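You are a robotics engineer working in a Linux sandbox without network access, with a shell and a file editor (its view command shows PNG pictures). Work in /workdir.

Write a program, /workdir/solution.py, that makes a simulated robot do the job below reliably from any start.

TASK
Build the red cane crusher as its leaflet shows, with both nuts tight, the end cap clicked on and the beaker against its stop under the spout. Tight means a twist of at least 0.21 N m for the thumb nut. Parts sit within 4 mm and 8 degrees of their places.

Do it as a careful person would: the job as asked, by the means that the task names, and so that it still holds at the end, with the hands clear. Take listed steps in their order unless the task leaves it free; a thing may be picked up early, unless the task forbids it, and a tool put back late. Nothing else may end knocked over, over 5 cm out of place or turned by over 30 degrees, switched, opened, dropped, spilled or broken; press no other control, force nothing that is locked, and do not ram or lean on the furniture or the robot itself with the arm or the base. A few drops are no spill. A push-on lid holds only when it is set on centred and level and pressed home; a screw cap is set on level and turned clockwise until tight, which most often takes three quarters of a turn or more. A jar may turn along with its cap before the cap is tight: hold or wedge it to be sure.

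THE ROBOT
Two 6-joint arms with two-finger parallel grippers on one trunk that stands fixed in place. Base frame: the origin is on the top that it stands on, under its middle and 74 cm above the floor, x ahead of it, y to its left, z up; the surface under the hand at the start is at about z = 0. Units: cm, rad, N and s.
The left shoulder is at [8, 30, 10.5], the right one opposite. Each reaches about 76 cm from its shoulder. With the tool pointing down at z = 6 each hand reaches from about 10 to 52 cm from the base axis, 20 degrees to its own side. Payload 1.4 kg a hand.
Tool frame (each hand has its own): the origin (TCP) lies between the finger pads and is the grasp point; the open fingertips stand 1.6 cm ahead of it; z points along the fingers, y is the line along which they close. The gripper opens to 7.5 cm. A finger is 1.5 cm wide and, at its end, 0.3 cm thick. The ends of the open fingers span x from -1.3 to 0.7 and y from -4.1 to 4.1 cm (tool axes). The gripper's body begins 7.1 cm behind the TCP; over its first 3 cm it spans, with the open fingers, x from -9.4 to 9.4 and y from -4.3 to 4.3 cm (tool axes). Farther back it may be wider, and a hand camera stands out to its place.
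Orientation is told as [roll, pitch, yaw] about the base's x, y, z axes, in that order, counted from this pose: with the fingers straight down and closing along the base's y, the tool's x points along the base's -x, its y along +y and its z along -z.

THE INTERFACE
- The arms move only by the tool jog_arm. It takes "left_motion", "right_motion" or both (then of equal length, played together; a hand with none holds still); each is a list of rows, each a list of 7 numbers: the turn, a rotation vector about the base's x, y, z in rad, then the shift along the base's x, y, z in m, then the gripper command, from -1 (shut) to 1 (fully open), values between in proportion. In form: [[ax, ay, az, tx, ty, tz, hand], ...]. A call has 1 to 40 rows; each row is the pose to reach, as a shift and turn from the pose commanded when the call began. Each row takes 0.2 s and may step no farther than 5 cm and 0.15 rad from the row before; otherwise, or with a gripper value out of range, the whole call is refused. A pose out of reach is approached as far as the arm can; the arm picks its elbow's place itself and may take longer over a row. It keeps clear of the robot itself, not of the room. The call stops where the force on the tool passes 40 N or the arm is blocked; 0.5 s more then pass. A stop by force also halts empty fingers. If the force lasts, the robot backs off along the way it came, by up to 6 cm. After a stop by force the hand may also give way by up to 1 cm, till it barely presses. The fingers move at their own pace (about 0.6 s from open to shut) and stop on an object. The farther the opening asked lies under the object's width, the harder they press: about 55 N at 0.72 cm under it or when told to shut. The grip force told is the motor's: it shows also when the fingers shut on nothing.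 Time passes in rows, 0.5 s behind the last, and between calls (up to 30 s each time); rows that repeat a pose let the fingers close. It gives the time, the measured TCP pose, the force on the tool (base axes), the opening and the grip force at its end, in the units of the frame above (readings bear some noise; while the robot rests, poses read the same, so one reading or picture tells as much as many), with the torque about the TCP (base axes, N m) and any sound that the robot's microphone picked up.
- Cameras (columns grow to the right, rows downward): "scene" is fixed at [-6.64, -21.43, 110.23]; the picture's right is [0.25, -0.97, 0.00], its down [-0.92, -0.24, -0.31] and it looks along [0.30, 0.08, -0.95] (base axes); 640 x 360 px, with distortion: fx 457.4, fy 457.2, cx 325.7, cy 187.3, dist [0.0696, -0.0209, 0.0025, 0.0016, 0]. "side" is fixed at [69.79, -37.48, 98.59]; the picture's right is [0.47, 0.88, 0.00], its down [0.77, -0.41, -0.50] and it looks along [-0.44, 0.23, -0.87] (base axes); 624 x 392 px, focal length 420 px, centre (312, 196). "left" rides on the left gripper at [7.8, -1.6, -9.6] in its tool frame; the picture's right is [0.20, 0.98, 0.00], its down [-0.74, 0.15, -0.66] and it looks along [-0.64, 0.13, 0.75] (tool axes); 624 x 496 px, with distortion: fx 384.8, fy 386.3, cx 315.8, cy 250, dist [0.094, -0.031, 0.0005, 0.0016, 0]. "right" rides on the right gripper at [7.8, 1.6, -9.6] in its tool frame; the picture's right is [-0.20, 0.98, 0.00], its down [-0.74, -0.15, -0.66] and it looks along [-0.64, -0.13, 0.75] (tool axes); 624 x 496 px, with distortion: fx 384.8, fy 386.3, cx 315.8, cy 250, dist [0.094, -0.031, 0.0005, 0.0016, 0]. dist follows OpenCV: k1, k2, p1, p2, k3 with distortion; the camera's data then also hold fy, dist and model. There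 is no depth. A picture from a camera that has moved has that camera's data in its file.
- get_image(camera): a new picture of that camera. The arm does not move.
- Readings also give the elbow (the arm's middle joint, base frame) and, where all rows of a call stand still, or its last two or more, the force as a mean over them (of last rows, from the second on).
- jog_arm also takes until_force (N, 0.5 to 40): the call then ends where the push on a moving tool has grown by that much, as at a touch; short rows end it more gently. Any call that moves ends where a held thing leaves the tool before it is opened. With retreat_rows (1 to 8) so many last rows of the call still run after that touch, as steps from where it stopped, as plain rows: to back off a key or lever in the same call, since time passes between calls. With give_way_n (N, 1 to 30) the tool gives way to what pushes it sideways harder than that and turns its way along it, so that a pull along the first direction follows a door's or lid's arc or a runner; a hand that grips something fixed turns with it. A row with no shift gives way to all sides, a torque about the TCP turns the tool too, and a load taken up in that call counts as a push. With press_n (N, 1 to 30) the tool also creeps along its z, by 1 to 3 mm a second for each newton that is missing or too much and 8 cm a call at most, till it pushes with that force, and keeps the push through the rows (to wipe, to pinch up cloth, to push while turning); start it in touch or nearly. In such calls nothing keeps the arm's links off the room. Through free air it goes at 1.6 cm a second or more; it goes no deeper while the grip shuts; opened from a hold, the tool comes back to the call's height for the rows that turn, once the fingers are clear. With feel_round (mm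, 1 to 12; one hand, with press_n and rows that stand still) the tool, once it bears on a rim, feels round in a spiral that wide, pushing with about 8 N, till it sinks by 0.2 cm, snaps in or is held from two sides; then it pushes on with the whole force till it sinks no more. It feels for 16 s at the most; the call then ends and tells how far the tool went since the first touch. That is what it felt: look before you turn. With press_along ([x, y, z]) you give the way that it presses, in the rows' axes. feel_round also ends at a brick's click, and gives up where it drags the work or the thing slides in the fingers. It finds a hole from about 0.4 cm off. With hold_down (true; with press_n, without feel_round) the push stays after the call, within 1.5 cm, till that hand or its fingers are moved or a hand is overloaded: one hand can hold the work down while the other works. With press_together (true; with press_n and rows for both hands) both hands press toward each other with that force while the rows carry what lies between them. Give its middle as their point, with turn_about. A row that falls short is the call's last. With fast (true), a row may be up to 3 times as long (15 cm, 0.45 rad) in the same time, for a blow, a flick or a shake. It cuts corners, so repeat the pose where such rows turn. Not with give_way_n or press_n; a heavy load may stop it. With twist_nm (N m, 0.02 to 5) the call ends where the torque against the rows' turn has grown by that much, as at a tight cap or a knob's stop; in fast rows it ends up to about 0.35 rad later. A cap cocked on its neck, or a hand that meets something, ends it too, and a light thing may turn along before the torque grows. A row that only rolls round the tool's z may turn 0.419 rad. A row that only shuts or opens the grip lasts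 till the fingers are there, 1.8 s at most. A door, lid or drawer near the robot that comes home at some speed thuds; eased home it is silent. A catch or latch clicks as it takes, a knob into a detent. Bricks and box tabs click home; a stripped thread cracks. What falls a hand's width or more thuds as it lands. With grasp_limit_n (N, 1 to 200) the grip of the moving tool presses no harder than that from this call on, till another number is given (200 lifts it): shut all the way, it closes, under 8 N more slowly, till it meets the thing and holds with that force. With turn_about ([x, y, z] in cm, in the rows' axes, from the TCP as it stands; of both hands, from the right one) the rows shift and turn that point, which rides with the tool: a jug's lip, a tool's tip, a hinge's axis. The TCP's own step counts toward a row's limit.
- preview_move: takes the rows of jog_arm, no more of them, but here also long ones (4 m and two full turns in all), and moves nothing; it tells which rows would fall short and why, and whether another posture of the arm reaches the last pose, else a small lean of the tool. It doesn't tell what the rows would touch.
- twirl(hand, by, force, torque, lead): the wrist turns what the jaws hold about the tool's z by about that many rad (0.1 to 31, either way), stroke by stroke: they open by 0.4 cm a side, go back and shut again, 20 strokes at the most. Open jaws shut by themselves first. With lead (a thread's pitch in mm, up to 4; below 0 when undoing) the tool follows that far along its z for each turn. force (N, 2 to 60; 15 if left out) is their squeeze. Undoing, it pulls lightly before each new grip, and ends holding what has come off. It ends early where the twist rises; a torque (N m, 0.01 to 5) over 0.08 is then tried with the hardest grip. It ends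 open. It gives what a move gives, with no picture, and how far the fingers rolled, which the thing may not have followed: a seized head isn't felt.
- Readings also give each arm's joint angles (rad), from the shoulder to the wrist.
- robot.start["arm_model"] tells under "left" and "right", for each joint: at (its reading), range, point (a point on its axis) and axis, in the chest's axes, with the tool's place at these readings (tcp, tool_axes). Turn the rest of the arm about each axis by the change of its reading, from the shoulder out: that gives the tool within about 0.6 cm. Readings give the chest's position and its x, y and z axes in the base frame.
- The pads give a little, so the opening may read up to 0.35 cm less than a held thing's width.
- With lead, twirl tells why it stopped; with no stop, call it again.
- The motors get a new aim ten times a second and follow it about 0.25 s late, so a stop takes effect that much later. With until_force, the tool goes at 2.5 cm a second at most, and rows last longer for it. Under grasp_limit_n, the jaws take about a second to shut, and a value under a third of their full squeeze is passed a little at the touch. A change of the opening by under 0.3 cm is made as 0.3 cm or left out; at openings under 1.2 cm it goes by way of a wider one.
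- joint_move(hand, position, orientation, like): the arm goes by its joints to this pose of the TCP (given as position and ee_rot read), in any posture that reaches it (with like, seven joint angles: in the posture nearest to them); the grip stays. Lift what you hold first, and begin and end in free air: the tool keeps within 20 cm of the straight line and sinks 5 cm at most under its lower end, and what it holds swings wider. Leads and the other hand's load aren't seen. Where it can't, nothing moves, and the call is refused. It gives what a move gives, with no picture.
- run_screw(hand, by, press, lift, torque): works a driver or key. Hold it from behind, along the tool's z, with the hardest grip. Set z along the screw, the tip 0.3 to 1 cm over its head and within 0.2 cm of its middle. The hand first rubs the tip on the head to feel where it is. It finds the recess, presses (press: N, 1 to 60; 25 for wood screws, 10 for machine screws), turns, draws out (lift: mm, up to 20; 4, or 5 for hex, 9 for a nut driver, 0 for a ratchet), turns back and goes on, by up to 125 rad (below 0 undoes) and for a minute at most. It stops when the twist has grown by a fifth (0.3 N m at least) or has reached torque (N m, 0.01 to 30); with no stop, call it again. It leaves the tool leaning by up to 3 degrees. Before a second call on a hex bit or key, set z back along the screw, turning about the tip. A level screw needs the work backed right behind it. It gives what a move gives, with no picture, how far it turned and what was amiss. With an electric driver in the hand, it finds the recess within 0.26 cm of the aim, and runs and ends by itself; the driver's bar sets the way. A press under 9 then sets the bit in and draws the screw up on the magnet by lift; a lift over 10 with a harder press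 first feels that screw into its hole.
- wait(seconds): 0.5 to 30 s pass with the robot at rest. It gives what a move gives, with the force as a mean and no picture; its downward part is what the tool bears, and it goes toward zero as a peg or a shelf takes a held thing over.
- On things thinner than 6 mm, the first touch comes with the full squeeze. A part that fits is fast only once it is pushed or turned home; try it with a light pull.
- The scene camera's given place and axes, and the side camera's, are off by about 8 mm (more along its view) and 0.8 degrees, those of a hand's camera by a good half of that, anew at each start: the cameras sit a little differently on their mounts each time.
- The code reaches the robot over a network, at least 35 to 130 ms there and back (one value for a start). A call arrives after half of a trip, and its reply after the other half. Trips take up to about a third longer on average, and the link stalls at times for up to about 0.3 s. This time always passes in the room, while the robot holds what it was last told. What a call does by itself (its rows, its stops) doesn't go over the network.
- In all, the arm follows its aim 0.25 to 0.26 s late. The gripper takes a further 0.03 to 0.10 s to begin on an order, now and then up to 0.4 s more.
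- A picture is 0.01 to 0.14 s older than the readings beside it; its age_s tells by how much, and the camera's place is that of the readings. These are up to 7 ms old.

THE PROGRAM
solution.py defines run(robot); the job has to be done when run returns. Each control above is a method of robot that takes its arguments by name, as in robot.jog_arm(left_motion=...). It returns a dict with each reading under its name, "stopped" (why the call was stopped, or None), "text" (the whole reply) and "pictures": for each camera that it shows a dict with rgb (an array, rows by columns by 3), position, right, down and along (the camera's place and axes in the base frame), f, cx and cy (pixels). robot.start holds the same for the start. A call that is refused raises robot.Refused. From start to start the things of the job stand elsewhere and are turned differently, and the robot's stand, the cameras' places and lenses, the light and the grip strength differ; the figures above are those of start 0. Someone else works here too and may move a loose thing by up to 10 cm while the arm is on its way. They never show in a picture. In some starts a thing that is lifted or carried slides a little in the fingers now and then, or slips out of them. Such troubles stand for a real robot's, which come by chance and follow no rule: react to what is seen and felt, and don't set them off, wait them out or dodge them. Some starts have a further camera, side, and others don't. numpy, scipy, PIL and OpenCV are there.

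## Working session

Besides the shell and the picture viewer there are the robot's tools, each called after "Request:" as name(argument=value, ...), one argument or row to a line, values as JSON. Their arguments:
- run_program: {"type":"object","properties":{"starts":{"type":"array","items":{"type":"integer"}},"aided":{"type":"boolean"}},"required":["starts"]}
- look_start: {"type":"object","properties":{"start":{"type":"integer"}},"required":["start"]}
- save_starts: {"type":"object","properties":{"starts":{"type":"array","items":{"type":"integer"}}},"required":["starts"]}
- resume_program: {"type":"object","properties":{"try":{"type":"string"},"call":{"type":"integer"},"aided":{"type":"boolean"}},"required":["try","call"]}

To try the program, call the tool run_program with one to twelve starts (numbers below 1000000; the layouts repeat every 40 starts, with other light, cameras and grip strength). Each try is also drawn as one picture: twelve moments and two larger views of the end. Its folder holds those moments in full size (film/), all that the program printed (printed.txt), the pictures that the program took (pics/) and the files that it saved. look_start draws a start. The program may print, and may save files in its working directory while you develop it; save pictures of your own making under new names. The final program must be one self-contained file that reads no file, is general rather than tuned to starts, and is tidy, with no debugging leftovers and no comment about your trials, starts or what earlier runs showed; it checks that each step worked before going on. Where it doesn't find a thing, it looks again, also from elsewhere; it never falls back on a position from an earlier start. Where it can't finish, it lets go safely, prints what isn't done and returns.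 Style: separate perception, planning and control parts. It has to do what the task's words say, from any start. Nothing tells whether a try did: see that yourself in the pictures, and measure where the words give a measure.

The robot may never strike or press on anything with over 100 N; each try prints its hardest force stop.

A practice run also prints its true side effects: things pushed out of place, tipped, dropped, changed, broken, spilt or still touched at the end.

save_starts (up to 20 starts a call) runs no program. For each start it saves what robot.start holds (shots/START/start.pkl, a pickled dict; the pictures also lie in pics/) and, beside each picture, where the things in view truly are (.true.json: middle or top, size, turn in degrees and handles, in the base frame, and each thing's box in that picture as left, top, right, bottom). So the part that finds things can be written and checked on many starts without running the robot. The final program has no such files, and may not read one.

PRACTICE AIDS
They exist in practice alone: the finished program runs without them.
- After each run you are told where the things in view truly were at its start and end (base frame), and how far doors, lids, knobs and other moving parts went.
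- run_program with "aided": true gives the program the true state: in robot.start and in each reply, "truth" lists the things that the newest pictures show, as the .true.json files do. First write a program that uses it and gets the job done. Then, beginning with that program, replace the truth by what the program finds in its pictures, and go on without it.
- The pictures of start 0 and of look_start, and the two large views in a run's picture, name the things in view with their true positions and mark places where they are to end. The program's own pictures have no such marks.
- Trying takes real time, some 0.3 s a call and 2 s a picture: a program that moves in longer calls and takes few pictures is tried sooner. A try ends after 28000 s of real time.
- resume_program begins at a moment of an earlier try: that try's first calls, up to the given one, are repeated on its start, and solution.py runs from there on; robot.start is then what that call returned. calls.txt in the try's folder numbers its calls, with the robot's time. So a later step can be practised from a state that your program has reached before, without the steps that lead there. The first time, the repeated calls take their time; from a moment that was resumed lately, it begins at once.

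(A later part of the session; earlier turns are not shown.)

View /workdir/tmp/a.png

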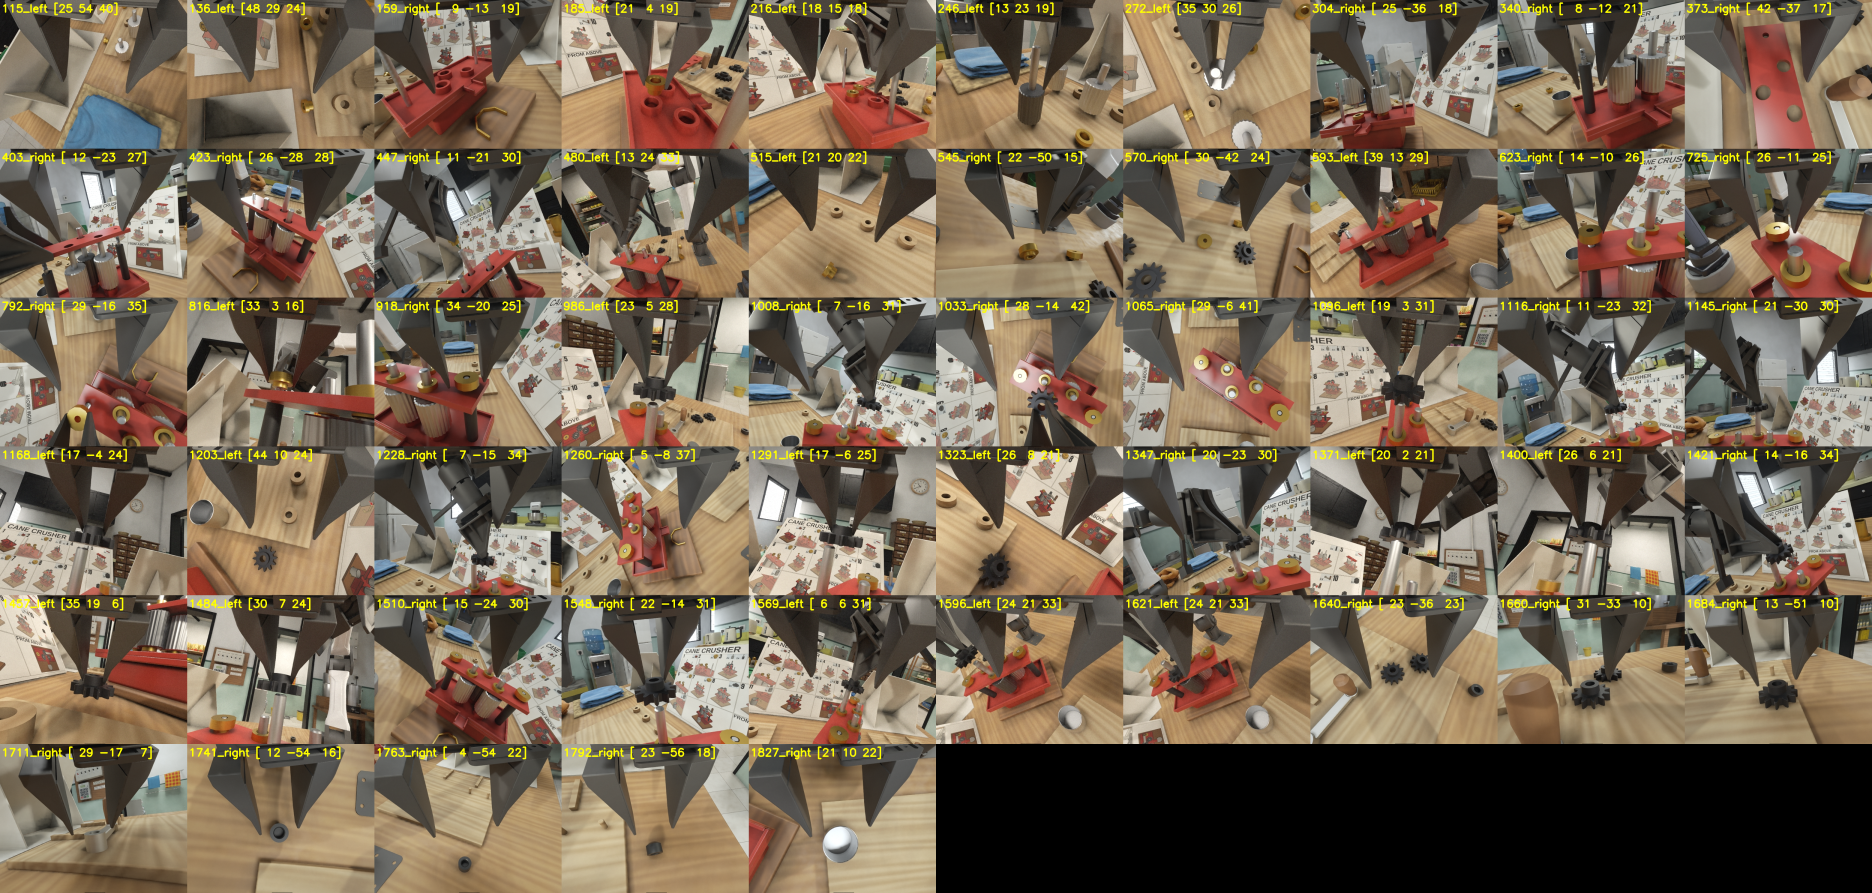

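```bash
cd /workdir && python3 dev/fz.py 044_start109 975 1125 0 4.85 22.9 3.8 1 8; cat tmp/r6.txt
```

```text
102 old 14 / 14 z rms 0.221 max 0.47 fit 0.592 0.664 stray [0.07 0.12 0.13 0.1  0.05 0.03]
102 wide 14 / 14 z rms 0.050 max 0.10 fit 0.595 0.702 stray [0.08 0.13 0.12 0.09 0.06 0.04]
102 wider 14 / 14 z rms 0.050 max 0.10 fit 0.598 0.703 stray [0.08 0.13 0.12 0.09 0.06 0.04]
```

View /workdir/tmp/a.png

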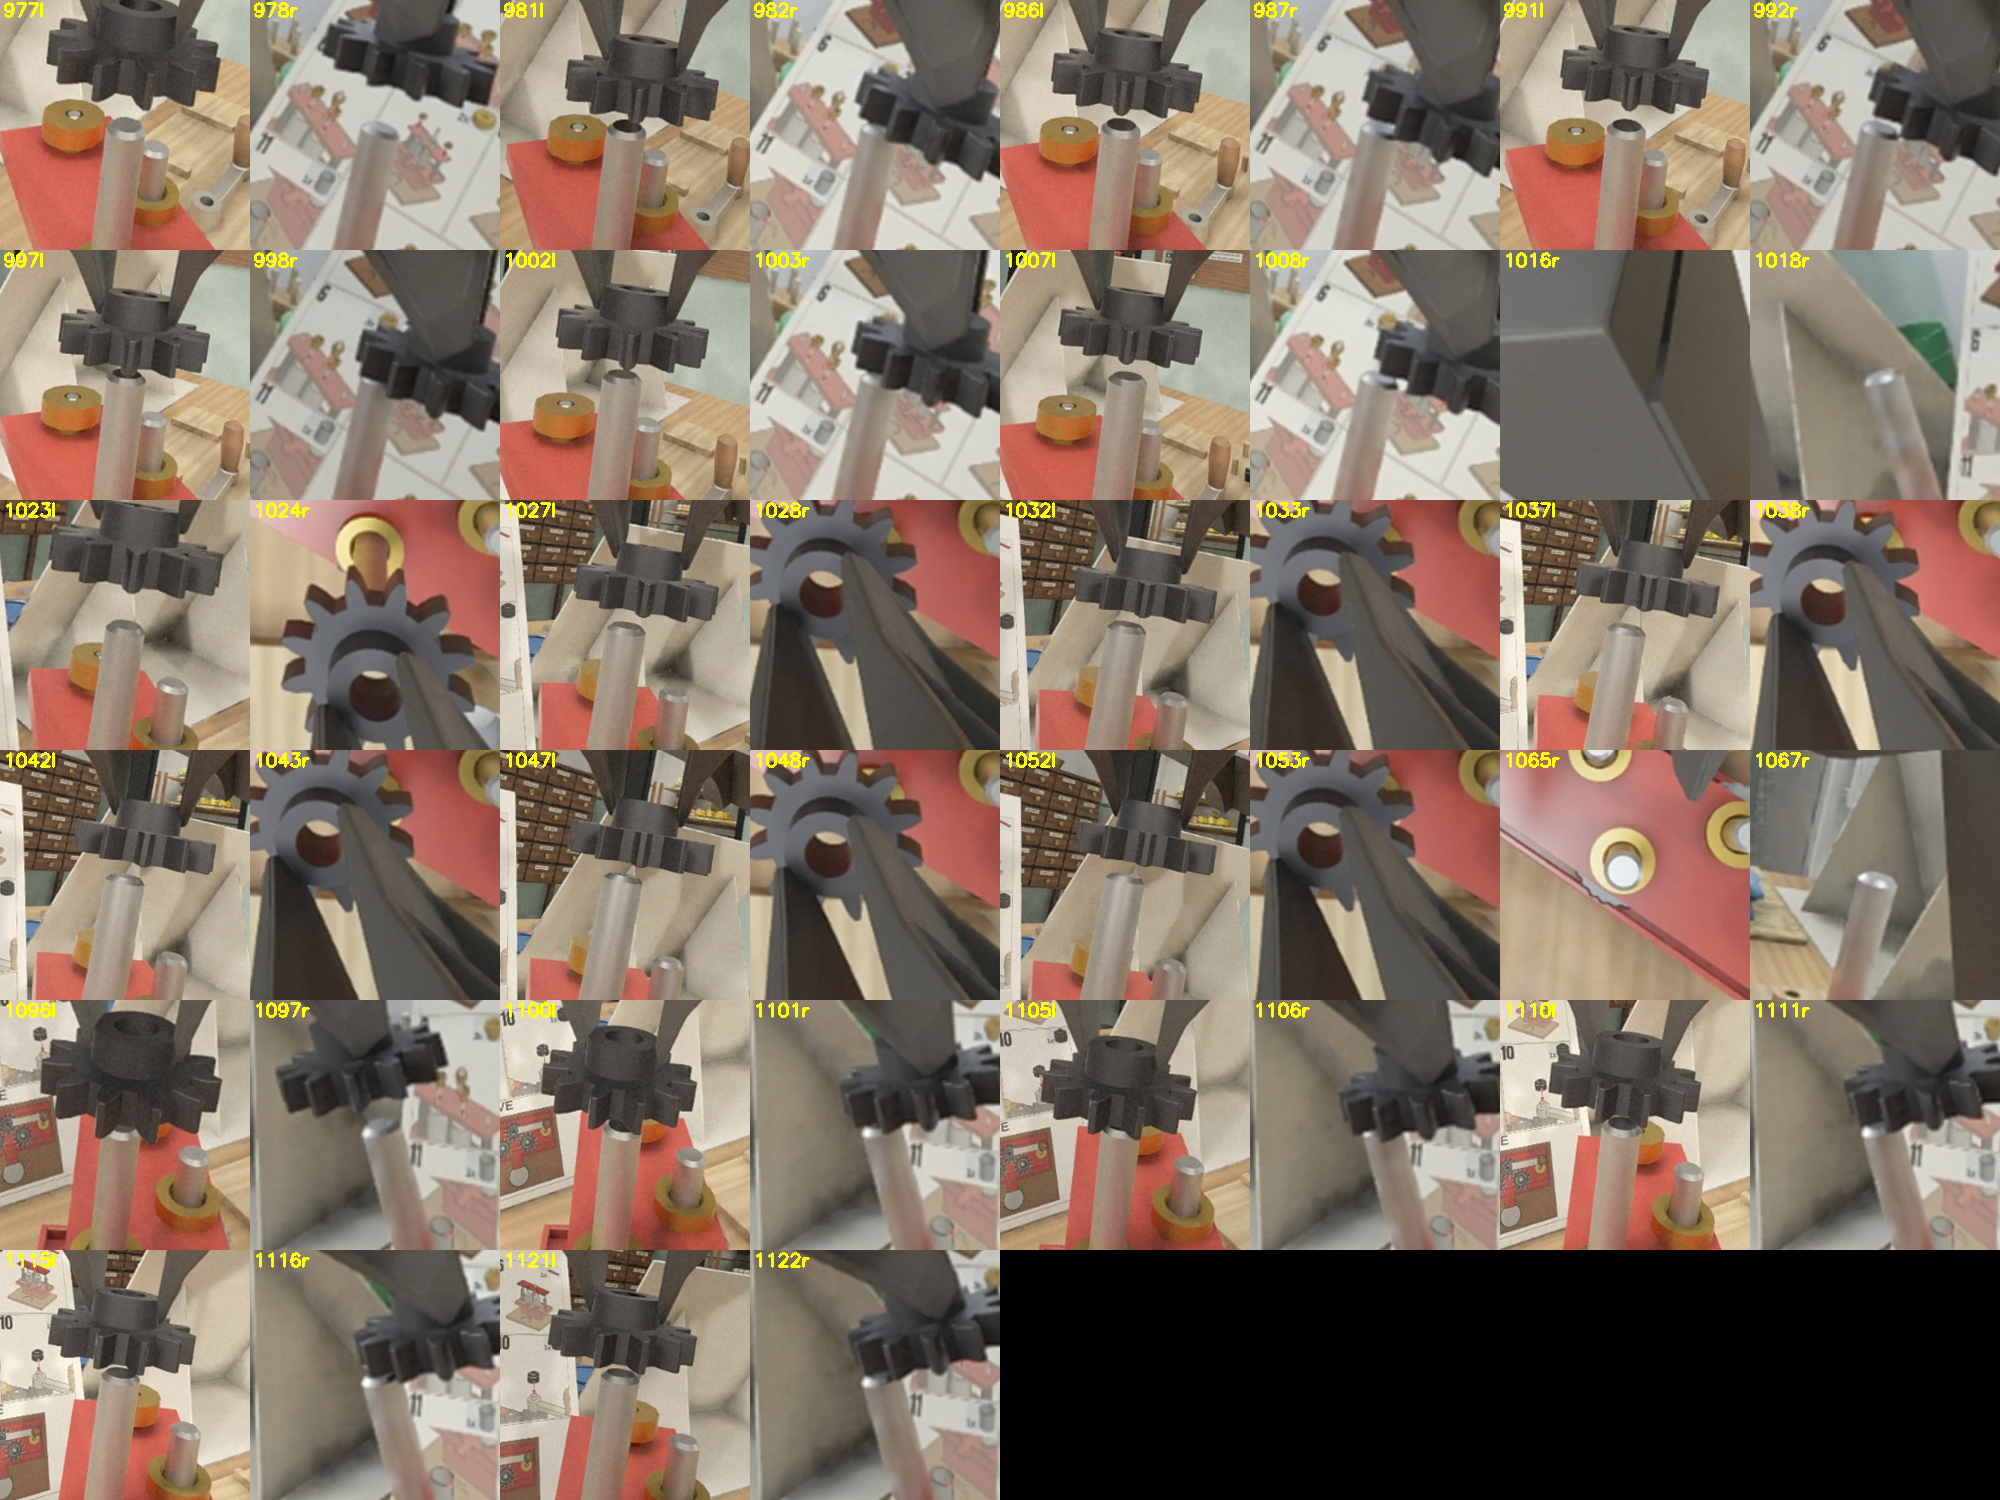

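```bash
cd /workdir && grep -n "^def settle" -A32 src/d_sight.py; cat > tmp/r8.py <<'E'
exec(open('/workdir/dev/lib.py').read())
log=snap=lambda *a:None
run='044_start109';d=pickle.load(open(f'/workdir/tmp/W{run}.pkl','rb'));M=models()
for h in HANDS: M[h].values=d['values'][h]
S=unpack_scene(d);S.parts=[]
for seat in SEATS[:12]:
    p=Part(seat.kind,Frame(S.base.frame.at,None));p.sit(seat,S.base,.25);S.parts.append(p)
P,M=final_pics(run,int(sys.argv[1]),int(sys.argv[2]),M);top=carry(S.base.frame.at,(0,3,17))
for p in P:
    if p.faces(top,5) and norm(p.eye()-top)<32:
        f=find_crusher(S,[p]);print(p.n,p.hand,'%.2f'%f[S.base][0],*[carry(q.frame.at,(0,0,14.4))[:2]-q.seat.place[:2] for q in S.parts[3:6]],(S.base.frame.at-d['base'])[:2,3])
E
python3 tmp/r8.py 580 1010 | awk 'NR%2==0'
```

```text
237:def settle(outlines, priors=None, reaches=(3, 2.5, 2, 1.6, 1.6), keep=True):
238-    """Moves the frames so that the outlines lie on edges. With `keep`, what was learnt goes into their covariances."""
239-    outlines = [o for o in outlines if len(o.rows) > 3]
240-    frames = list(dict.fromkeys(f for o in outlines for f in o.frame.chain() + o.picture.frame.chain()))
241-    frames = [f for f in frames if f.cov is not None]
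242-    if not frames:
243-        return
244-    priors = {f: (priors or {}).get(f, f.at) for f in frames}
245-    stiffness = block_diag(*[np.linalg.inv(f.cov) for f in frames])
246-    for reach in reaches:
247-        rates, weights, misses = edge_terms(outlines, frames, reach)
248-        back = stiffness @ np.concatenate([step_between(f.at, priors[f]) for f in frames])
249-        step = np.zeros(len(back))
250-        for width in (0.6, 0.4, 0.3):
251-            trusted = rates.T * (weights / (1 + ((misses - rates @ step) / (width * reach)) ** 2) ** 1.5)
252-            knowledge = stiffness + trusted @ rates
253-            step = np.linalg.solve(knowledge, back + trusted @ misses)
254-        for frame, move in zip(frames, step.reshape(-1, 6)):
255-            frame.at = nudged(frame.at, move)
256-    if keep:
257-        cov = np.linalg.inv(knowledge).reshape(len(frames), 6, len(frames), 6)
258-        for k, frame in enumerate(frames):
259-            frame.cov = cov[k, :, k]
260-
261-
262-def seek(shape, at, pictures, shifts, screens=(), bonus=None):
263-    """The shift of a pose at which a shape's edges best meet the pictures': (evidence, shifted pose). `bonus` gives
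264-    further scores for the shifts in a picture."""
265-    middle, frame, total = carry(at, shape.middle), Frame(at, None), np.zeros(len(shifts))
266-    for picture in pictures:
267-        pixels = picture.project(np.r_[[middle], middle + shifts])[0]
268-        offsets = pixels[1:] - pixels[0]
269-        step = 1 if np.abs(offsets).max() < 14 else 2
588 left 0.68 [ 0.02 -0.12] [0.02 0.04] [-0.04 -0.05] [-0.01 -0.03]
593 left 0.62 [ 0.01 -0.19] [-0.01  0.17] [-0.03  0.  ] [0.06 0.  ]
615 right 0.85 [-0.03 -0.18] [0.06 0.11] [0.01 0.01] [0.04 0.01]
623 right 0.78 [-0.06 -0.2 ] [0.16 0.16] [-0.03 -0.06] [ 0.06 -0.03]
633 right 0.82 [ 0.   -0.16] [0.02 0.05] [-0.01 -0.06] [ 0.08 -0.06]
660 right 0.78 [ 0.07 -0.22] [0.02 0.05] [ 0.12 -0.13] [ 0.1  -0.09]
704 right 0.77 [ 0.09 -0.26] [0.02 0.05] [ 0.16 -0.16] [ 0.11 -0.11]
747 right 0.80 [ 0.1  -0.29] [0.02 0.05] [ 0.17 -0.17] [ 0.13 -0.12]
791 left 0.75 [ 0.15 -0.22] [-0.03  0.09] [ 0.17 -0.17] [ 0.12 -0.11]
796 left 0.76 [ 0.05 -0.28] [-0.01  0.07] [ 0.14 -0.14] [ 0.1  -0.13]
802 left 0.80 [ 0.02 -0.2 ] [-0.01  0.06] [ 0.15 -0.13] [ 0.09 -0.14]
807 left 0.80 [ 0.   -0.12] [-0.    0.06] [ 0.15 -0.13] [ 0.07 -0.14]
812 left 0.77 [ 0.2  -0.06] [0.04 0.12] [ 0.16 -0.13] [ 0.09 -0.12]
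816 left 0.82 [-0.09 -0.19] [ 0.05 -0.02] [ 0.18 -0.12] [ 0.1  -0.13]
823 left 0.50 [-0.22 -0.29] [0.05 0.03] [ 0.21 -0.1 ] [ 0.09 -0.12]
827 right 0.80 [ 0.06 -0.2 ] [ 0.07 -0.01] [ 0.22 -0.11] [ 0.06 -0.11]
853 right 0.65 [ 0.06 -0.2 ] [0.1  0.01] [ 0.2  -0.09] [ 0.08 -0.1 ]
896 right 0.66 [ 0.06 -0.2 ] [ 0.19 -0.04] [ 0.25 -0.11] [ 0.08 -0.11]
940 right 0.67 [ 0.06 -0.2 ] [ 0.27 -0.07] [ 0.29 -0.15] [ 0.09 -0.14]
978 right 0.68 [ 0.11 -0.09] [ 0.07 -0.03] [ 0.13 -0.07] [ 0.07 -0.08]
982 right 0.68 [ 0.08 -0.1 ] [0.08 0.02] [ 0.08 -0.12] [ 0.03 -0.04]
987 right 0.68 [ 0.12 -0.03] [0.09 0.03] [ 0.08 -0.12] [0.03 0.01]
992 right 0.69 [ 0.12 -0.02] [0.08 0.04] [ 0.07 -0.13] [0.02 0.03]
998 right 0.67 [ 0.09 -0.05] [0.07 0.04] [ 0.08 -0.09] [0.   0.04]
1003 right 0.68 [ 0.09 -0.09] [0.11 0.05] [ 0.07 -0.12] [0.02 0.06]
1008 right 0.69 [ 0.09 -0.08] [0.09 0.04] [ 0.07 -0.13] [-0.    0.06]
```

```bash
cd /workdir && cat tmp/r6.txt; cat dev/sub.py; cat src/h_path.py | sed -n 1,175p
```

```text
102 old 14 / 14 z rms 0.221 max 0.47 fit 0.592 0.664 stray [0.07 0.12 0.13 0.1  0.05 0.03]
102 wide 14 / 14 z rms 0.050 max 0.10 fit 0.595 0.702 stray [0.08 0.13 0.12 0.09 0.06 0.04]
102 wider 14 / 14 z rms 0.050 max 0.10 fit 0.598 0.703 stray [0.08 0.13 0.12 0.09 0.06 0.04]
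100 old 13 / 13 z rms 0.024 max 0.07 fit 0.569 0.762 stray [0.06 0.06 0.1  0.03 0.03 0.03]
100 wide 13 / 13 z rms 0.022 max 0.06 fit 0.569 0.763 stray [0.06 0.06 0.1  0.04 0.03 0.03]
100 wider 13 / 13 z rms 0.022 max 0.06 fit 0.569 0.763 stray [0.06 0.06 0.1  0.04 0.03 0.03]
def sub(f,a,b,n=1):
    f=f if '/' in f else [x for x in __import__('glob').glob('/workdir/src/%s*.py'%f)][0]
    s=open(f).read();assert a in s,(f,a);open(f,'w').write(s.replace(a,b) if n==0 else s.replace(a,b,n))
def between(f,a,b,new):
    """replace from the start of a up to (not including) b; b None = to the end"""
    f=f if '/' in f else [x for x in __import__('glob').glob('/workdir/src/%s*.py'%f)][0]
    s=open(f).read();i=s.index(a);j=len(s) if b is None else s.index(b,i+1);open(f,'w').write(s[:i]+new+s[j:])
# ======================================================================================================================
# Planning
# ======================================================================================================================

def least_gaps(middles, radii, others, sizes):
    """For each posture, the least gap between its balls and other balls; worked out in blocks, to spare memory."""
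    own, gaps = dot(middles, middles)[..., None], []
    for part in np.array_split(np.arange(len(sizes)), min(own.size * len(sizes) // 200000 + 1, len(sizes))):
        some = others[..., part, :]
        apart = own + dot(some, some)[..., None, :] - 2 * middles @ np.swapaxes(some, -1, -2)
        gaps.append((np.sqrt(np.maximum(apart, 0)) - radii[:, None] - sizes[part]).min((1, 2)))
    return np.min(gaps, 0)


class Space:
    """What one arm, with the balls that ride on its tool, has to keep clear of."""

    def __init__(self, arm, riding, solids, other_arm=(np.full((1, 3), 999.0), np.ones(1)), floor=0.0):
        self.arm, self.riding, self.other_arm, self.floor = arm, riding, other_arm, floor
        solids = list(solids) + GUARDED
        self.at, self.half = np.array([s.at for s in solids]), np.array([s.half for s in solids])
        self.round = np.array([s.round for s in solids])
        self.is_trunk = np.arange(len(solids)) >= len(solids) - len(GUARDED)
        cells = np.unique(np.floor(riding[:, :3] / 7 + 0.5), axis=0, return_inverse=True)[1].ravel()
        ends = len(riding) + np.cumsum([0] + [len(LINK_BALLS[link]) for link in (3, 2, 1)])
        self.groups = [np.flatnonzero(cells == k) for k in range(cells.max() + 1)]
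        self.groups += [np.arange(a, b) for a, b in zip(ends, ends[1:])]

    def _distances(self, points, which):
        p = np.abs((points - self.at[which, None, :3, 3]) @ self.at[which, :3, :3])
        is_round = self.round[which, None]
        d = np.stack([np.where(is_round, np.hypot(p[..., 0], p[..., 1]), p[..., 0]),
                      np.where(is_round, -99, p[..., 1]), p[..., 2]], -1) - self.half[which, None]
        return norm(np.maximum(d, 0)) + np.minimum(d.max(-1), 0)

    def clearance(self, q, enough=4.0, slope=0.0):
        """The least gap in each posture, told up to `enough`. The robot's own parts count as larger than they are.
        With a slope, gaps count the less the farther from the fingertips they lie."""
        q = np.atleast_2d(q)
        gap = np.full(len(q), -9.0)
        valid = self.arm.room(q) > 0
        if valid.any():
            gap[valid] = np.concatenate([self._gaps(part, enough, slope)
                                         for part in np.array_split(q[valid], valid.sum() // 300 + 1)])
        return gap

    def _gaps(self, q, enough, slope):
        points, radii = self.arm.balls(q, self.riding)
        far = np.r_[norm(self.riding[:, :3]), np.full(len(radii) - len(self.riding), 30.0)]
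        radii = radii + slope * np.maximum(far - 2.5, 0)
        wrist, upper, shy = self.groups[-3], self.groups[-1], self.arm.shy
        hand = np.arange(wrist[-1] + 1)
        gap = np.minimum(enough, (points[:, hand, 2] - radii[hand]).min(1) - self.floor)
        for group in self.groups:
            middles = points[:, group].mean(1)
            reach = (norm(points[0, group] - middles[0]) + radii[group]).max()
            pad = (1.2 + shy[BODY]) * (self.is_trunk & self.round)
            near = self._distances(middles, slice(None)) - pad[:, None] < reach + gap
            which, posture = np.nonzero(near & ~(self.is_trunk & (group is upper))[:, None])
            found = self._distances(points[posture[:, None], group], which) - radii[group]
            np.minimum.at(gap, posture, found.min(1) - pad[which])
        large = np.flatnonzero(radii > 0.45)
        lower = large[large <= wrist[-1]]
        from_upper_arm = least_gaps(points[:, lower], radii[lower], points[:, upper], radii[upper]) - 1.4 - shy[BODY]
        from_other_arm = least_gaps(points[:, large], radii[large], *self.other_arm) - 2.8 - shy[OTHER_ARM]
        gap = np.min([gap, from_upper_arm, from_other_arm], 0)
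        ahead = dot(points[:, wrist].mean(1) - self.arm.foot()[:3, 3], heading(-self.arm.side * q[:, 0]))
        return np.where(ahead > 11.5, gap, -9.0)

    def line_is_free(self, a, b, margin):
        sweep = np.abs(b - a) @ [50, 45, 40, 24, 17, 13]
        share = np.linspace(0, 1, int(sweep / 2.5) + 2)[:, None]
        return all(self.clearance(a + (b - a) * part, margin + 0.1).min() >= margin
                   for part in (share[len(share) // 8::4], share) if len(part))

    def way_out(self, q, wanted, rng):
        """Postures that lead from a tight place to one with a `wanted` gap, in short moves that come no nearer."""
        way, gap = [q], self.clearance(q)[0]
        for _ in range(5):
            if gap >= wanted:
                break
            tool = self.arm.tool(way[-1])
            plain = unit([Z, Z - tool[:3, 2], -tool[:3, 2]])
            shifts = unit(np.r_[plain, plain, plain, plain[rng.integers(3, size=51)] + rng.normal(0, 0.7, (51, 3))])
            shifts *= np.r_[np.repeat((2.0, 4.5, 7.5), 3), rng.uniform(1, 7, 51)][:, None]
            turns = rng.normal(0, 0.07, (60, 3)) * (np.arange(60) >= 30)[:, None]
            ends = self.arm.joints_for(nudged(tool, np.c_[turns, shifts]))
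            ends = ends[self.arm.room(ends) > 0.02]
            along = way[-1] + (ends - way[-1]) * np.array([0.07, 0.2, 0.35, 0.5, 0.65, 0.8, 1])[:, None, None]
            gaps = self.clearance(along.reshape(-1, 6), wanted + 0.3).reshape(7, -1)
            merit = gaps.mean(0) + gaps[-1] - 2 * travel_between(ends, way[-1])
            usable = np.flatnonzero((gaps.min(0) > min(gap - 0.03, 0.8 * gap)) & (gaps[-1] > gap + 0.1))
            if len(usable):
                best = usable[(merit + 3 * np.minimum(gaps.min(0) - gap, 0))[usable].argmax()]
                way, gap = way + [ends[best]], gaps[-1, best]
        return way

    def path(self, start, goal, rng):
        """Postures from start to goal between which the joints may go straight."""
        ends = self.clearance(np.array([start, goal])).min()
        for margin in (2.2, 1.3, 0.6):
            least = min(margin, ends - 0.1)
            if least < margin and margin > 1.5 and ends > 1.4:
                continue
            if self.line_is_free(start, goal, least):
                return [start, goal]
            way = self._grow(start, goal, least, rng)
            if way:
                return self._shorten(way, least)
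        raise Trouble(f"no free way for the {self.arm.hand} arm")

    def low_way(self, start, goal, rng, count=700):
        """Postures from start to goal that keep a load low for as much of the way as they can, or None."""
        margin = min(1.8, self.clearance([start, goal]).min() - 0.1)
        ends, shares = self.arm.tool(np.array([start, goal]))[:, :3, 3], rng.random((count, 1))
        tools = self.arm.tool(start + (goal - start) * np.clip(shares + rng.normal(0, 0.2, (count, 1)), 0, 1))
        tools[:, :3, 3] = ends[0] + (ends[1] - ends[0]) * shares + rng.normal(0, 4, (count, 3))
        tools[:, 2, 3] = ends[:, 2].min() + (np.ptp(ends[:, 2]) + 8) * rng.random(count) ** 2
        q = self.arm.joints_for(tools)
        q = np.r_[[start, goal], q[self.clearance(q, margin + 1) > margin + 0.5][:160]]
        heights = np.maximum(self.arm.tool((q + q[:, None]) / 2)[..., 2, 3] - ends[:, 2].min(), 0) + 2
        risks = (travel_between(q, q[:, None]) ** 1.25 + 0.12) * heights
        is_free = functools.cache(lambda a, b: self.line_is_free(q[a], q[b], margin))
        for _ in range(200):
            onward, way = dijkstra(risks, indices=1, return_predecessors=True)[1], [0]
            while way[-1] != 1 and onward[way[-1]] >= 0:
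                way.append(onward[way[-1]])
            blocked = [edge for edge in zip(way, way[1:]) if not is_free(*edge)]
            if not blocked:
                return list(q[way]) if way[-1] == 1 else None
            for edge in blocked:
                risks[edge] = risks[edge[::-1]] = 0
        return None

    def _grow(self, start, goal, margin, rng):
        weights = np.array([2.0, 2.0, 1.7, 1.0, 0.7, 0.4])
        trees = [([start], [-1]), ([goal], [-1])]
        for _ in range(12):
            samples = start + (goal - start) * rng.uniform(-0.1, 1.1, (40, 1)) + rng.normal(0, 0.3, (40, 6))
            samples[:, 1:4] -= rng.uniform(0, 1, (40, 1)) * [0.3, 0.45, 0.0]
            for sample in samples[self.clearance(samples) > margin + 0.5][:14]:
                joined = []
                for nodes, parents in trees:
                    for k in np.argsort(norm((np.array(nodes) - sample) * weights))[:2]:
                        if self.line_is_free(nodes[k], sample, margin):
                            nodes.append(sample)
                            parents.append(k)
                            joined.append(len(nodes) - 1)
                            break
                if len(joined) == 2:
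                    halves = [[], []]
                    for half, (nodes, parents), k in zip(halves, trees, joined):
                        while k >= 0:
                            half.append(nodes[k])
                            k = parents[k]
                    return halves[0][::-1] + halves[1][1:]
        return None

    def _shorten(self, way, margin):
        k = 1
        while k < len(way) - 1:
            if self.line_is_free(way[k - 1], way[k + 1], margin):
                del way[k]
                continue
            middle = (way[k - 1] + way[k + 1]) / 2
            for share in (0.6, 0.3):
                tried = way[k] + share * (middle - way[k])
                if all(self.line_is_free(tried, way[k + d], margin) for d in (-1, 1)):
                    way[k] = tried
                    break
            k += 1
        return way


def travel_between(a, b):
```

```bash
cd /workdir && cp -r src bak/src_ctx19a && cat > tmp/p1.py <<'E'
exec(open('/workdir/dev/sub.py').read())
# 1 anchor
sub('f_',"def grounded(scene, kind, at):\n    \"\"\"A part's pose, set on the level under it if it nearly stands there.\"\"\"",
 "def grounded(scene, kind, at, within=0.35):\n    \"\"\"A part's pose, set on the level under it if it nearly stands there.\"\"\"")
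sub('f_',"""    gap = min(corners[:, 2].min() - scene.levels(lowest, 6.0 if kind is PLATE else 1.5, lowest[2] + 0.5), key=abs)
    return shifted(at, -gap * Z) if abs(gap) < 0.35 else at""",
"""    levels = scene.levels(lowest, 6.0 if kind is PLATE else 1.5, lowest[2] + within + 0.15)
    gap = min(corners[:, 2].min() - levels, key=abs)
    return shifted(at, -gap * Z) if abs(gap) < within else at""")
sub('j_s',"""        calibration.anchor([scene.base] + level, (3, 3, 2.5, 2, 1.6))""",
"""        for part in level:
            part.frame.at = grounded(scene, part.kind, part.frame.at, 0.6)
        calibration.anchor([scene.base] + level, (6, 5, 4, 4, 4, 3, 3, 3, 2.5, 2, 1.6))""")
# 2 plate
sub('f_',"""    x, y, z = carry(inverse(scene.stands[0][1].at) @ part.frame.at, part.kind.corners).T
""","""    x, y, z = carry(inverse(scene.stands[0][1].at) @ part.frame.at, part.kind.corners).T
    floors = scene.floors(1.5 if part.kind is PLATE else 2.5)
""")
sub('f_',"for solid in scene.walls() + scene.floors(2.5))","for solid in scene.walls() + floors)")
E
python3 tmp/p1.py; cat > tmp/r9.py <<'E'
exec(open('/workdir/dev/lib.py').read())
a=NOM['left']
for j in np.arange(-1.1,.6,.2):
    q=PARK.copy();q[0]=j;t=a.tool(q);print(round(j,1),t[:3,3],t[:3,2],a.frames(q)[2][:3,3])
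E
python3 tmp/r9.py; grep -n "park(" src/*.py
```

```text
-1.1 [17.19 51.95 34.85] [ 0.32  0.63 -0.7 ] [ 3.37 24.83 35.73]
-0.9 [21.33 49.29 34.85] [ 0.44  0.56 -0.7 ] [ 2.39 25.45 35.73]
-0.7 [24.85 45.86 34.85] [ 0.54  0.46 -0.7 ] [ 1.56 26.26 35.73]
-0.5 [27.63 41.8  34.85] [ 0.62  0.34 -0.7 ] [ 0.91 27.22 35.73]
-0.3 [29.54 37.27 34.85] [ 0.68  0.21 -0.7 ] [ 0.45 28.28 35.73]
-0.1 [30.52 32.45 34.85] [ 0.71  0.07 -0.7 ] [ 0.22 29.42 35.73]
0.1 [30.51 27.53 34.85] [ 0.71 -0.07 -0.7 ] [ 0.22 30.58 35.73]
0.3 [29.53 22.71 34.85] [ 0.68 -0.21 -0.7 ] [ 0.45 31.72 35.73]
0.5 [27.62 18.18 34.85] [ 0.62 -0.34 -0.7 ] [ 0.91 32.78 35.73]
src/j_hands.py:46:    def park(self, hand):
src/j_hands.py:55:            self.park(OTHER[hand])
src/j_hands.py:77:            self.park(OTHER[hand])
src/j_scout.py:49:        self.park(order[1])
src/j_scout.py:55:            self.park(OTHER[hand])
src/j_scout.py:91:                    self.park(OTHER[hand])
src/j_scout.py:135:                self.park(OTHER[hand])
src/j_scout.py:158:                self.park(OTHER[hand])
src/k_work.py:75:        self.park(giver)
src/l_build.py:218:                self.park(hand)
```

```bash
cd /workdir && cat > tmp/p2.py <<'E'
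exec(open('/workdir/dev/sub.py').read())
sub('j_h','''    def park(self, hand):
        if travel_between(self.drive.joints(hand), PARK) > 0.1:
            self.go(hand, PARK, tidy=False)
''','''    def park(self, hand):
        """Swings an arm out of the way; with a load, only as far as the table is clear under it."""
        goal = PARK
        if hand in self.held:
            postures = PARK + np.outer(np.arange(0, 1.7, 0.1), np.eye(6)[0])
            aside = SIDE[hand] * (self.arms[hand].tool(postures) - self.scene.base.frame.at)[:, 1, 3]
            goal = postures[np.argmax(aside < 50)]
        if travel_between(self.drive.joints(hand), goal) > 0.1:
            self.go(hand, goal, tidy=False)
''')
sub('g_','''def find_crusher(scene, pictures, held=None):''','''def straighten_rolls(scene):
    """Sets each seated roll upright again that was followed to a greater lean than its seat allows."""
    for roll in filter(None, map(scene.fitted, ROLL_SEATS)):
        if norm((carry(roll.frame.at, 14 * Z) - roll.seat.place)[:2]) > 0.35:
            log("STRAIGHTEN", (carry(roll.frame.at, 14 * Z) - roll.seat.place)[:2])
            roll.frame.at = roll.seat.at(0)


def find_crusher(scene, pictures, held=None):''')
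sub('g_','''    scene.base.frame.cov = doubt(np.array([0.02, 0.02, 0.3]) * DEG, (0.1, 0.1, 0.01))
''','''    straighten_rolls(scene)
    scene.base.frame.cov = doubt(np.array([0.02, 0.02, 0.3]) * DEG, (0.1, 0.1, 0.01))
''')
sub('g_','''def find_in_seat(scene, part, pictures, least=0.42):''','''def find_askew(scene, bush, pictures):
    """The best match of a bush that lies tilted in the mouth of its socket."""
    mouth, screens = carry(scene.base.frame.at, (*bush.seat.place[:2], SOCKET_TOP + 0.85)), scene.screens([bush])
    shifts, bonus = lattice(*[np.arange(-0.6, 0.61, 0.1)] * 3), functools.partial(cover, BUSH, scene.wood)
    tilts, ways = lattice(np.arange(20, 101, 20) * DEG, np.arange(12) * np.pi / 6).T
    found = [seek(BUSH.shape, pose(mouth, turn) @ pose(-BUSH.shape.middle), pictures, shifts, screens, bonus)
             for turn in rot(tilts[:, None] * heading(ways))]
    starts = [polish(BUSH.shape, at, pictures, screens, bonus) for _, at in sorted(found, key=lambda f: -f[0])[:4]]
    return max(judge(scene, BUSH, at, pictures, screens, doubt(6 * DEG, 0.4)) for at in starts)


def find_in_seat(scene, part, pictures, least=0.42):''')
E
python3 tmp/p2.py; cat > tmp/r10.py <<'E'
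exec(open('/workdir/dev/lib.py').read())
log=snap=lambda *a:None
run='044_start104';d=pickle.load(open(f'/workdir/tmp/W{run}.pkl','rb'));M=models()
for h in HANDS: M[h].values=d['values'][h]
S=unpack_scene(d);S.parts=[];p=Part(BUSH,Frame(S.base.frame.at,None));S.parts.append(p);ims=[]
for seat,lo,hi in ((0,177,181),(0,184,188),(0,217,222),(0,224,228),(0,232,236),(0,246,250),(1,217,222),(2,246,250),(0,750,752)):
    P,M=final_pics(run,lo,hi,M);p.sit(SEATS[seat],S.base);L=[]
    log=lambda *a:L.append(a) if a[0]=='VERIFY' else None
    at=find_in_seat(S,p,P);t0=time.time();m=find_askew(S,p,P);r=inverse(S.base.frame.at)@m.part.frame.at
    print(seat,lo,len(P),at is not None,np.round(L[-1][2:4],2),'brass',np.round([brass_on(S,p,x) for x in P],2),'askew',round(m.evidence),round(m.fit,2),r[:3,3]-SEATS[seat].place,'tilt %.0f'%(np.arccos(r[2,2])/DEG),r[:2,2],'%.1f s'%(time.time()-t0))
    if seat==0: ims+=[draw(Outline(x,BUSH.shape,m.part.frame),200,1.5) for x in P]
mont(ims,9,'/workdir/tmp/a.png',1)
E
python3 tmp/r10.py; cat tmp/r6.txt | tail -n +7
```

```text
0 177 3 True [  0.44 280.93] brass [0.46 0.25 0.62] askew 152 0.93 [-0.03 -0.15  0.69] tilt 24 [0.11 0.38] 1.2 s
0 184 3 True [  0.54 214.57] brass [0.5  1.   0.75] askew 124 0.95 [-0.01 -0.15  0.71] tilt 23 [0.1  0.38] 1.3 s
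0 217 3 False [  0.32 216.17] brass [0.52 0.74 0.57] askew 152 0.9 [-0.31 -0.74  1.26] tilt 53 [0.3  0.74] 1.2 s
0 224 3 False [  0.39 177.04] brass [0.91 0.   0.62] askew 123 1.01 [-0.28 -0.7   1.28] tilt 53 [0.29 0.74] 1.3 s
0 232 3 False [  0.28 118.64] brass [0.42 0.27 0.13] askew 43 0.61 [-0.2  -0.61  1.22] tilt 45 [0.23 0.68] 1.3 s
0 246 3 False [  0.41 159.71] brass [0.26 0.61 0.48] askew 81 0.84 [-0.26 -0.75  1.27] tilt 53 [0.29 0.75] 1.3 s
1 217 3 False [  0.28 211.19] brass [0. 0. 0.] askew 18 0.56 [ 0.46  0.35 -0.86] tilt 12 [-0.17 -0.12] 1.3 s
2 246 3 True [ 0.64 53.93] brass [0.   0.21 0.  ] askew 20 0.54 [ 0.37  0.28 -0.04] tilt 16 [-0.13 -0.25] 1.2 s
0 750 1 True [ 0.74 51.5 ] brass [1.] askew 26 0.82 [ 0.56 -0.31  0.67] tilt 1 [-0.01  0.01] 0.4 s
101 old 16 / 16 z rms 0.054 max 0.11 fit 0.594 0.768 stray [0.1  0.09 0.14 0.05 0.05 0.04]
101 wide 16 / 16 z rms 0.054 max 0.11 fit 0.594 0.769 stray [0.08 0.1  0.14 0.05 0.04 0.04]
101 wider 16 / 16 z rms 0.054 max 0.12 fit 0.594 0.769 stray [0.07 0.1  0.13 0.05 0.04 0.04]
```

View /workdir/tmp/a.png

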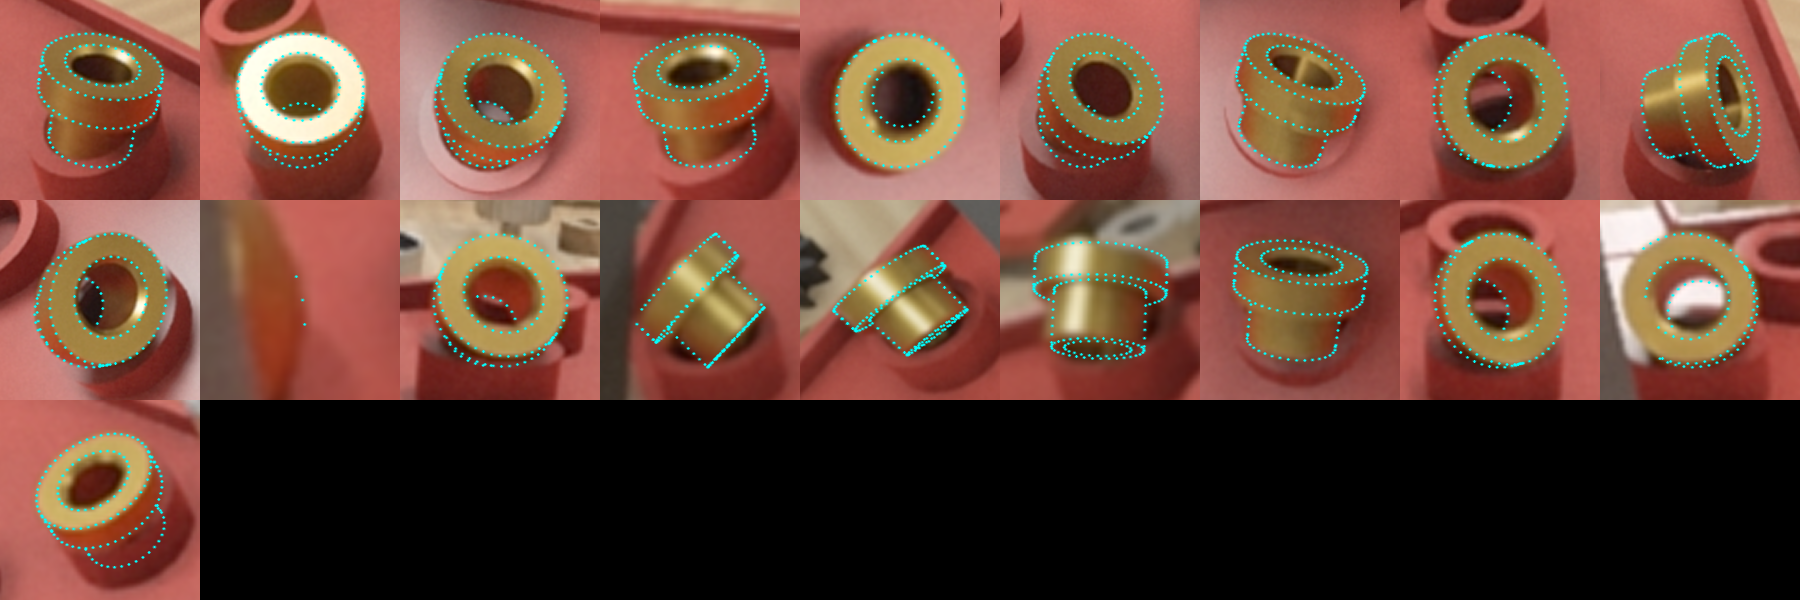

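```bash
cd /workdir && cat > tmp/p3.py <<'E'
exec(open('/workdir/dev/sub.py').read())
sub('g_','''    weight, fit, frame = max(found, key=lambda each: each[1])
    at = inverse(base.at) @ frame.at
''','''    weight, fit, frame = max(found, key=lambda each: each[1])
    if fit < 0.6 and part.kind is BUSH and not part.seat.shaft:
        match = find_askew(scene, part, pictures)
        log("askew", match.evidence, match.fit, np.arccos(0.99999 * match.part.frame.at[2, 2]) / DEG)
        if match.fit > 0.75 and match.evidence > 60 and match.part.frame.at[2, 2] < np.cos(12 * DEG):
            return inverse(base.at) @ match.part.frame.at
    at = inverse(base.at) @ frame.at
''')
sub('h_plan','''    """The first leg of the easiest way to fill a seat."""
    legs, trouble = [], Lost(f"no {seat.kind.name} is to be found")
    for part in sorted(scene.loose(seat.kind),
                       key=lambda each: norm(each.middle() - scene.base.middle()) - 99 * each.frame.at[2, 2]):
''','''    """The first leg of the easiest way to fill a seat; with the part that blocks it, if one does."""
    legs, trouble = [], Lost(f"no {seat.kind.name} is to be found")
    blocking = [part for part in scene.loose(seat.kind) if seat.is_blocked(inverse(scene.base.frame.at) @ part.frame.at)]
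    for part in sorted(blocking or scene.loose(seat.kind),
                       key=lambda each: norm(each.middle() - scene.base.middle()) - 99 * each.frame.at[2, 2]):
''')
sub('h_plan','''    for seat in SEATS:
        along, across = seat.offset(inverse(base) @ at)
        if seat.kind is part.kind and across < 0.7 and -0.5 < along < seat.gates[0]:
            return base[:3, :3] @ seat.out * (seat.gates[0] + 0.8 - along)
''','''    for seat in SEATS:
        along, across = seat.offset(inverse(base) @ at)
        if seat.kind is part.kind and across < 0.7 and -0.5 < along < seat.gates[0]:
            return base[:3, :3] @ seat.out * (seat.gates[0] + 0.8 - along)
''')
sub('c_','''        return offset @ self.out, norm(np.cross(offset, self.out))
''','''        return offset @ self.out, norm(np.cross(offset, self.out))

    def is_blocked(self, at):
        """Whether a part in a pose lies in the way into the seat."""
        along, across = self.offset(at)
        return across < 1.3 and -0.5 < along < self.gates[0] + 1
''')
sub('k_','''                plain = not misses and norm(self.offset()[1]) < 0.35 and (seat.kind, gate) != (PLATE, seat.gates[-1])
''','''                plain = (self.watched and not misses and norm(self.offset()[1]) < 0.35
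                         and (seat.kind, gate) != (PLATE, seat.gates[-1]))
''')
E
python3 tmp/p3.py; cat > tmp/r11.py <<'E'
exec(open('/workdir/dev/lib.py').read())
snap=lambda *a:None
log=lambda *a:print(*[np.round(x,2) if isinstance(x,(np.ndarray,float)) else x for x in a],flush=True) if a[0] in('askew','plan','VERIFY') else None
run='044_start104';d=pickle.load(open(f'/workdir/tmp/W{run}.pkl','rb'));M=models()
for h in HANDS: M[h].values=d['values'][h]
for lo,hi in ((177,181),(217,222)):
    S=unpack_scene(d);p=S.loose(BUSH)[0]
    P,M=final_pics(run,lo,hi,M);p.sit(SEATS[0],S.base);at=find_in_seat(S,p,P);print(sits_well(SEATS[0],at));p.loosen(S.base.frame.at@at)
    t0=time.time();leg=plan_leg(M,S,SEATS[0]);g=p.frame.at@leg.hold
    print(leg.part is p,leg.hand,leg.grip,leg.effort,leg.rest is not None,g[:3,2],g[:3,1],way_off(S,p),time.time()-t0)
E
python3 tmp/r11.py; grep -c "side view" runs/04[23]*/log.txt | head -30; grep -h "^measure" runs/04[23]*/log.txt | grep -c "held"; grep -h "^measure" runs/04[23]*/log.txt | grep "held" | grep -vc "held.*held"
```

```text
askew 152.63 0.93 23.53
False
plan bush 0.8 0.9
True right Grip(point=(0, 0, 1.4), width=2.5, depth=1.0, past=(0.68, 0.18), effort=0.0, turns=24, slack=0.0) 1.7240372538353903 False [ 0.05  0.16 -0.99] [0.94 0.34 0.1 ] [ 0.   -0.    1.21] 0.47214245796203613
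askew 151.96 0.9 52.87
False
plan bush 0.8 0.9
True right Grip(point=(0, 0, 1.4), width=2.5, depth=1.0, past=(0.68, 0.18), effort=0.0, turns=24, slack=0.0) 1.7683670191425012 False [ 0.    0.61 -0.79] [ 1. -0. -0.] [0.  0.  2.5] 0.3984236717224121
runs/042_start44/log.txt:9
runs/042_start52/log.txt:20
runs/042_start58/log.txt:23
runs/042_start62/log.txt:20
runs/042_start67/log.txt:21
runs/042_start68/log.txt:20
runs/042_start69/log.txt:20
runs/042_start71/log.txt:22
runs/042_start72/log.txt:22
runs/042_start76/log.txt:21
runs/043_start33/log.txt:20
runs/043_start35/log.txt:20
runs/043_start39/log.txt:20
runs/043_start78/log.txt:20
runs/043_start80/log.txt:21
runs/043_start81/log.txt:20
runs/043_start82/log.txt:21
runs/043_start83/log.txt:20
runs/043_start85/log.txt:21
runs/043_start95/log.txt:20
704
24
```

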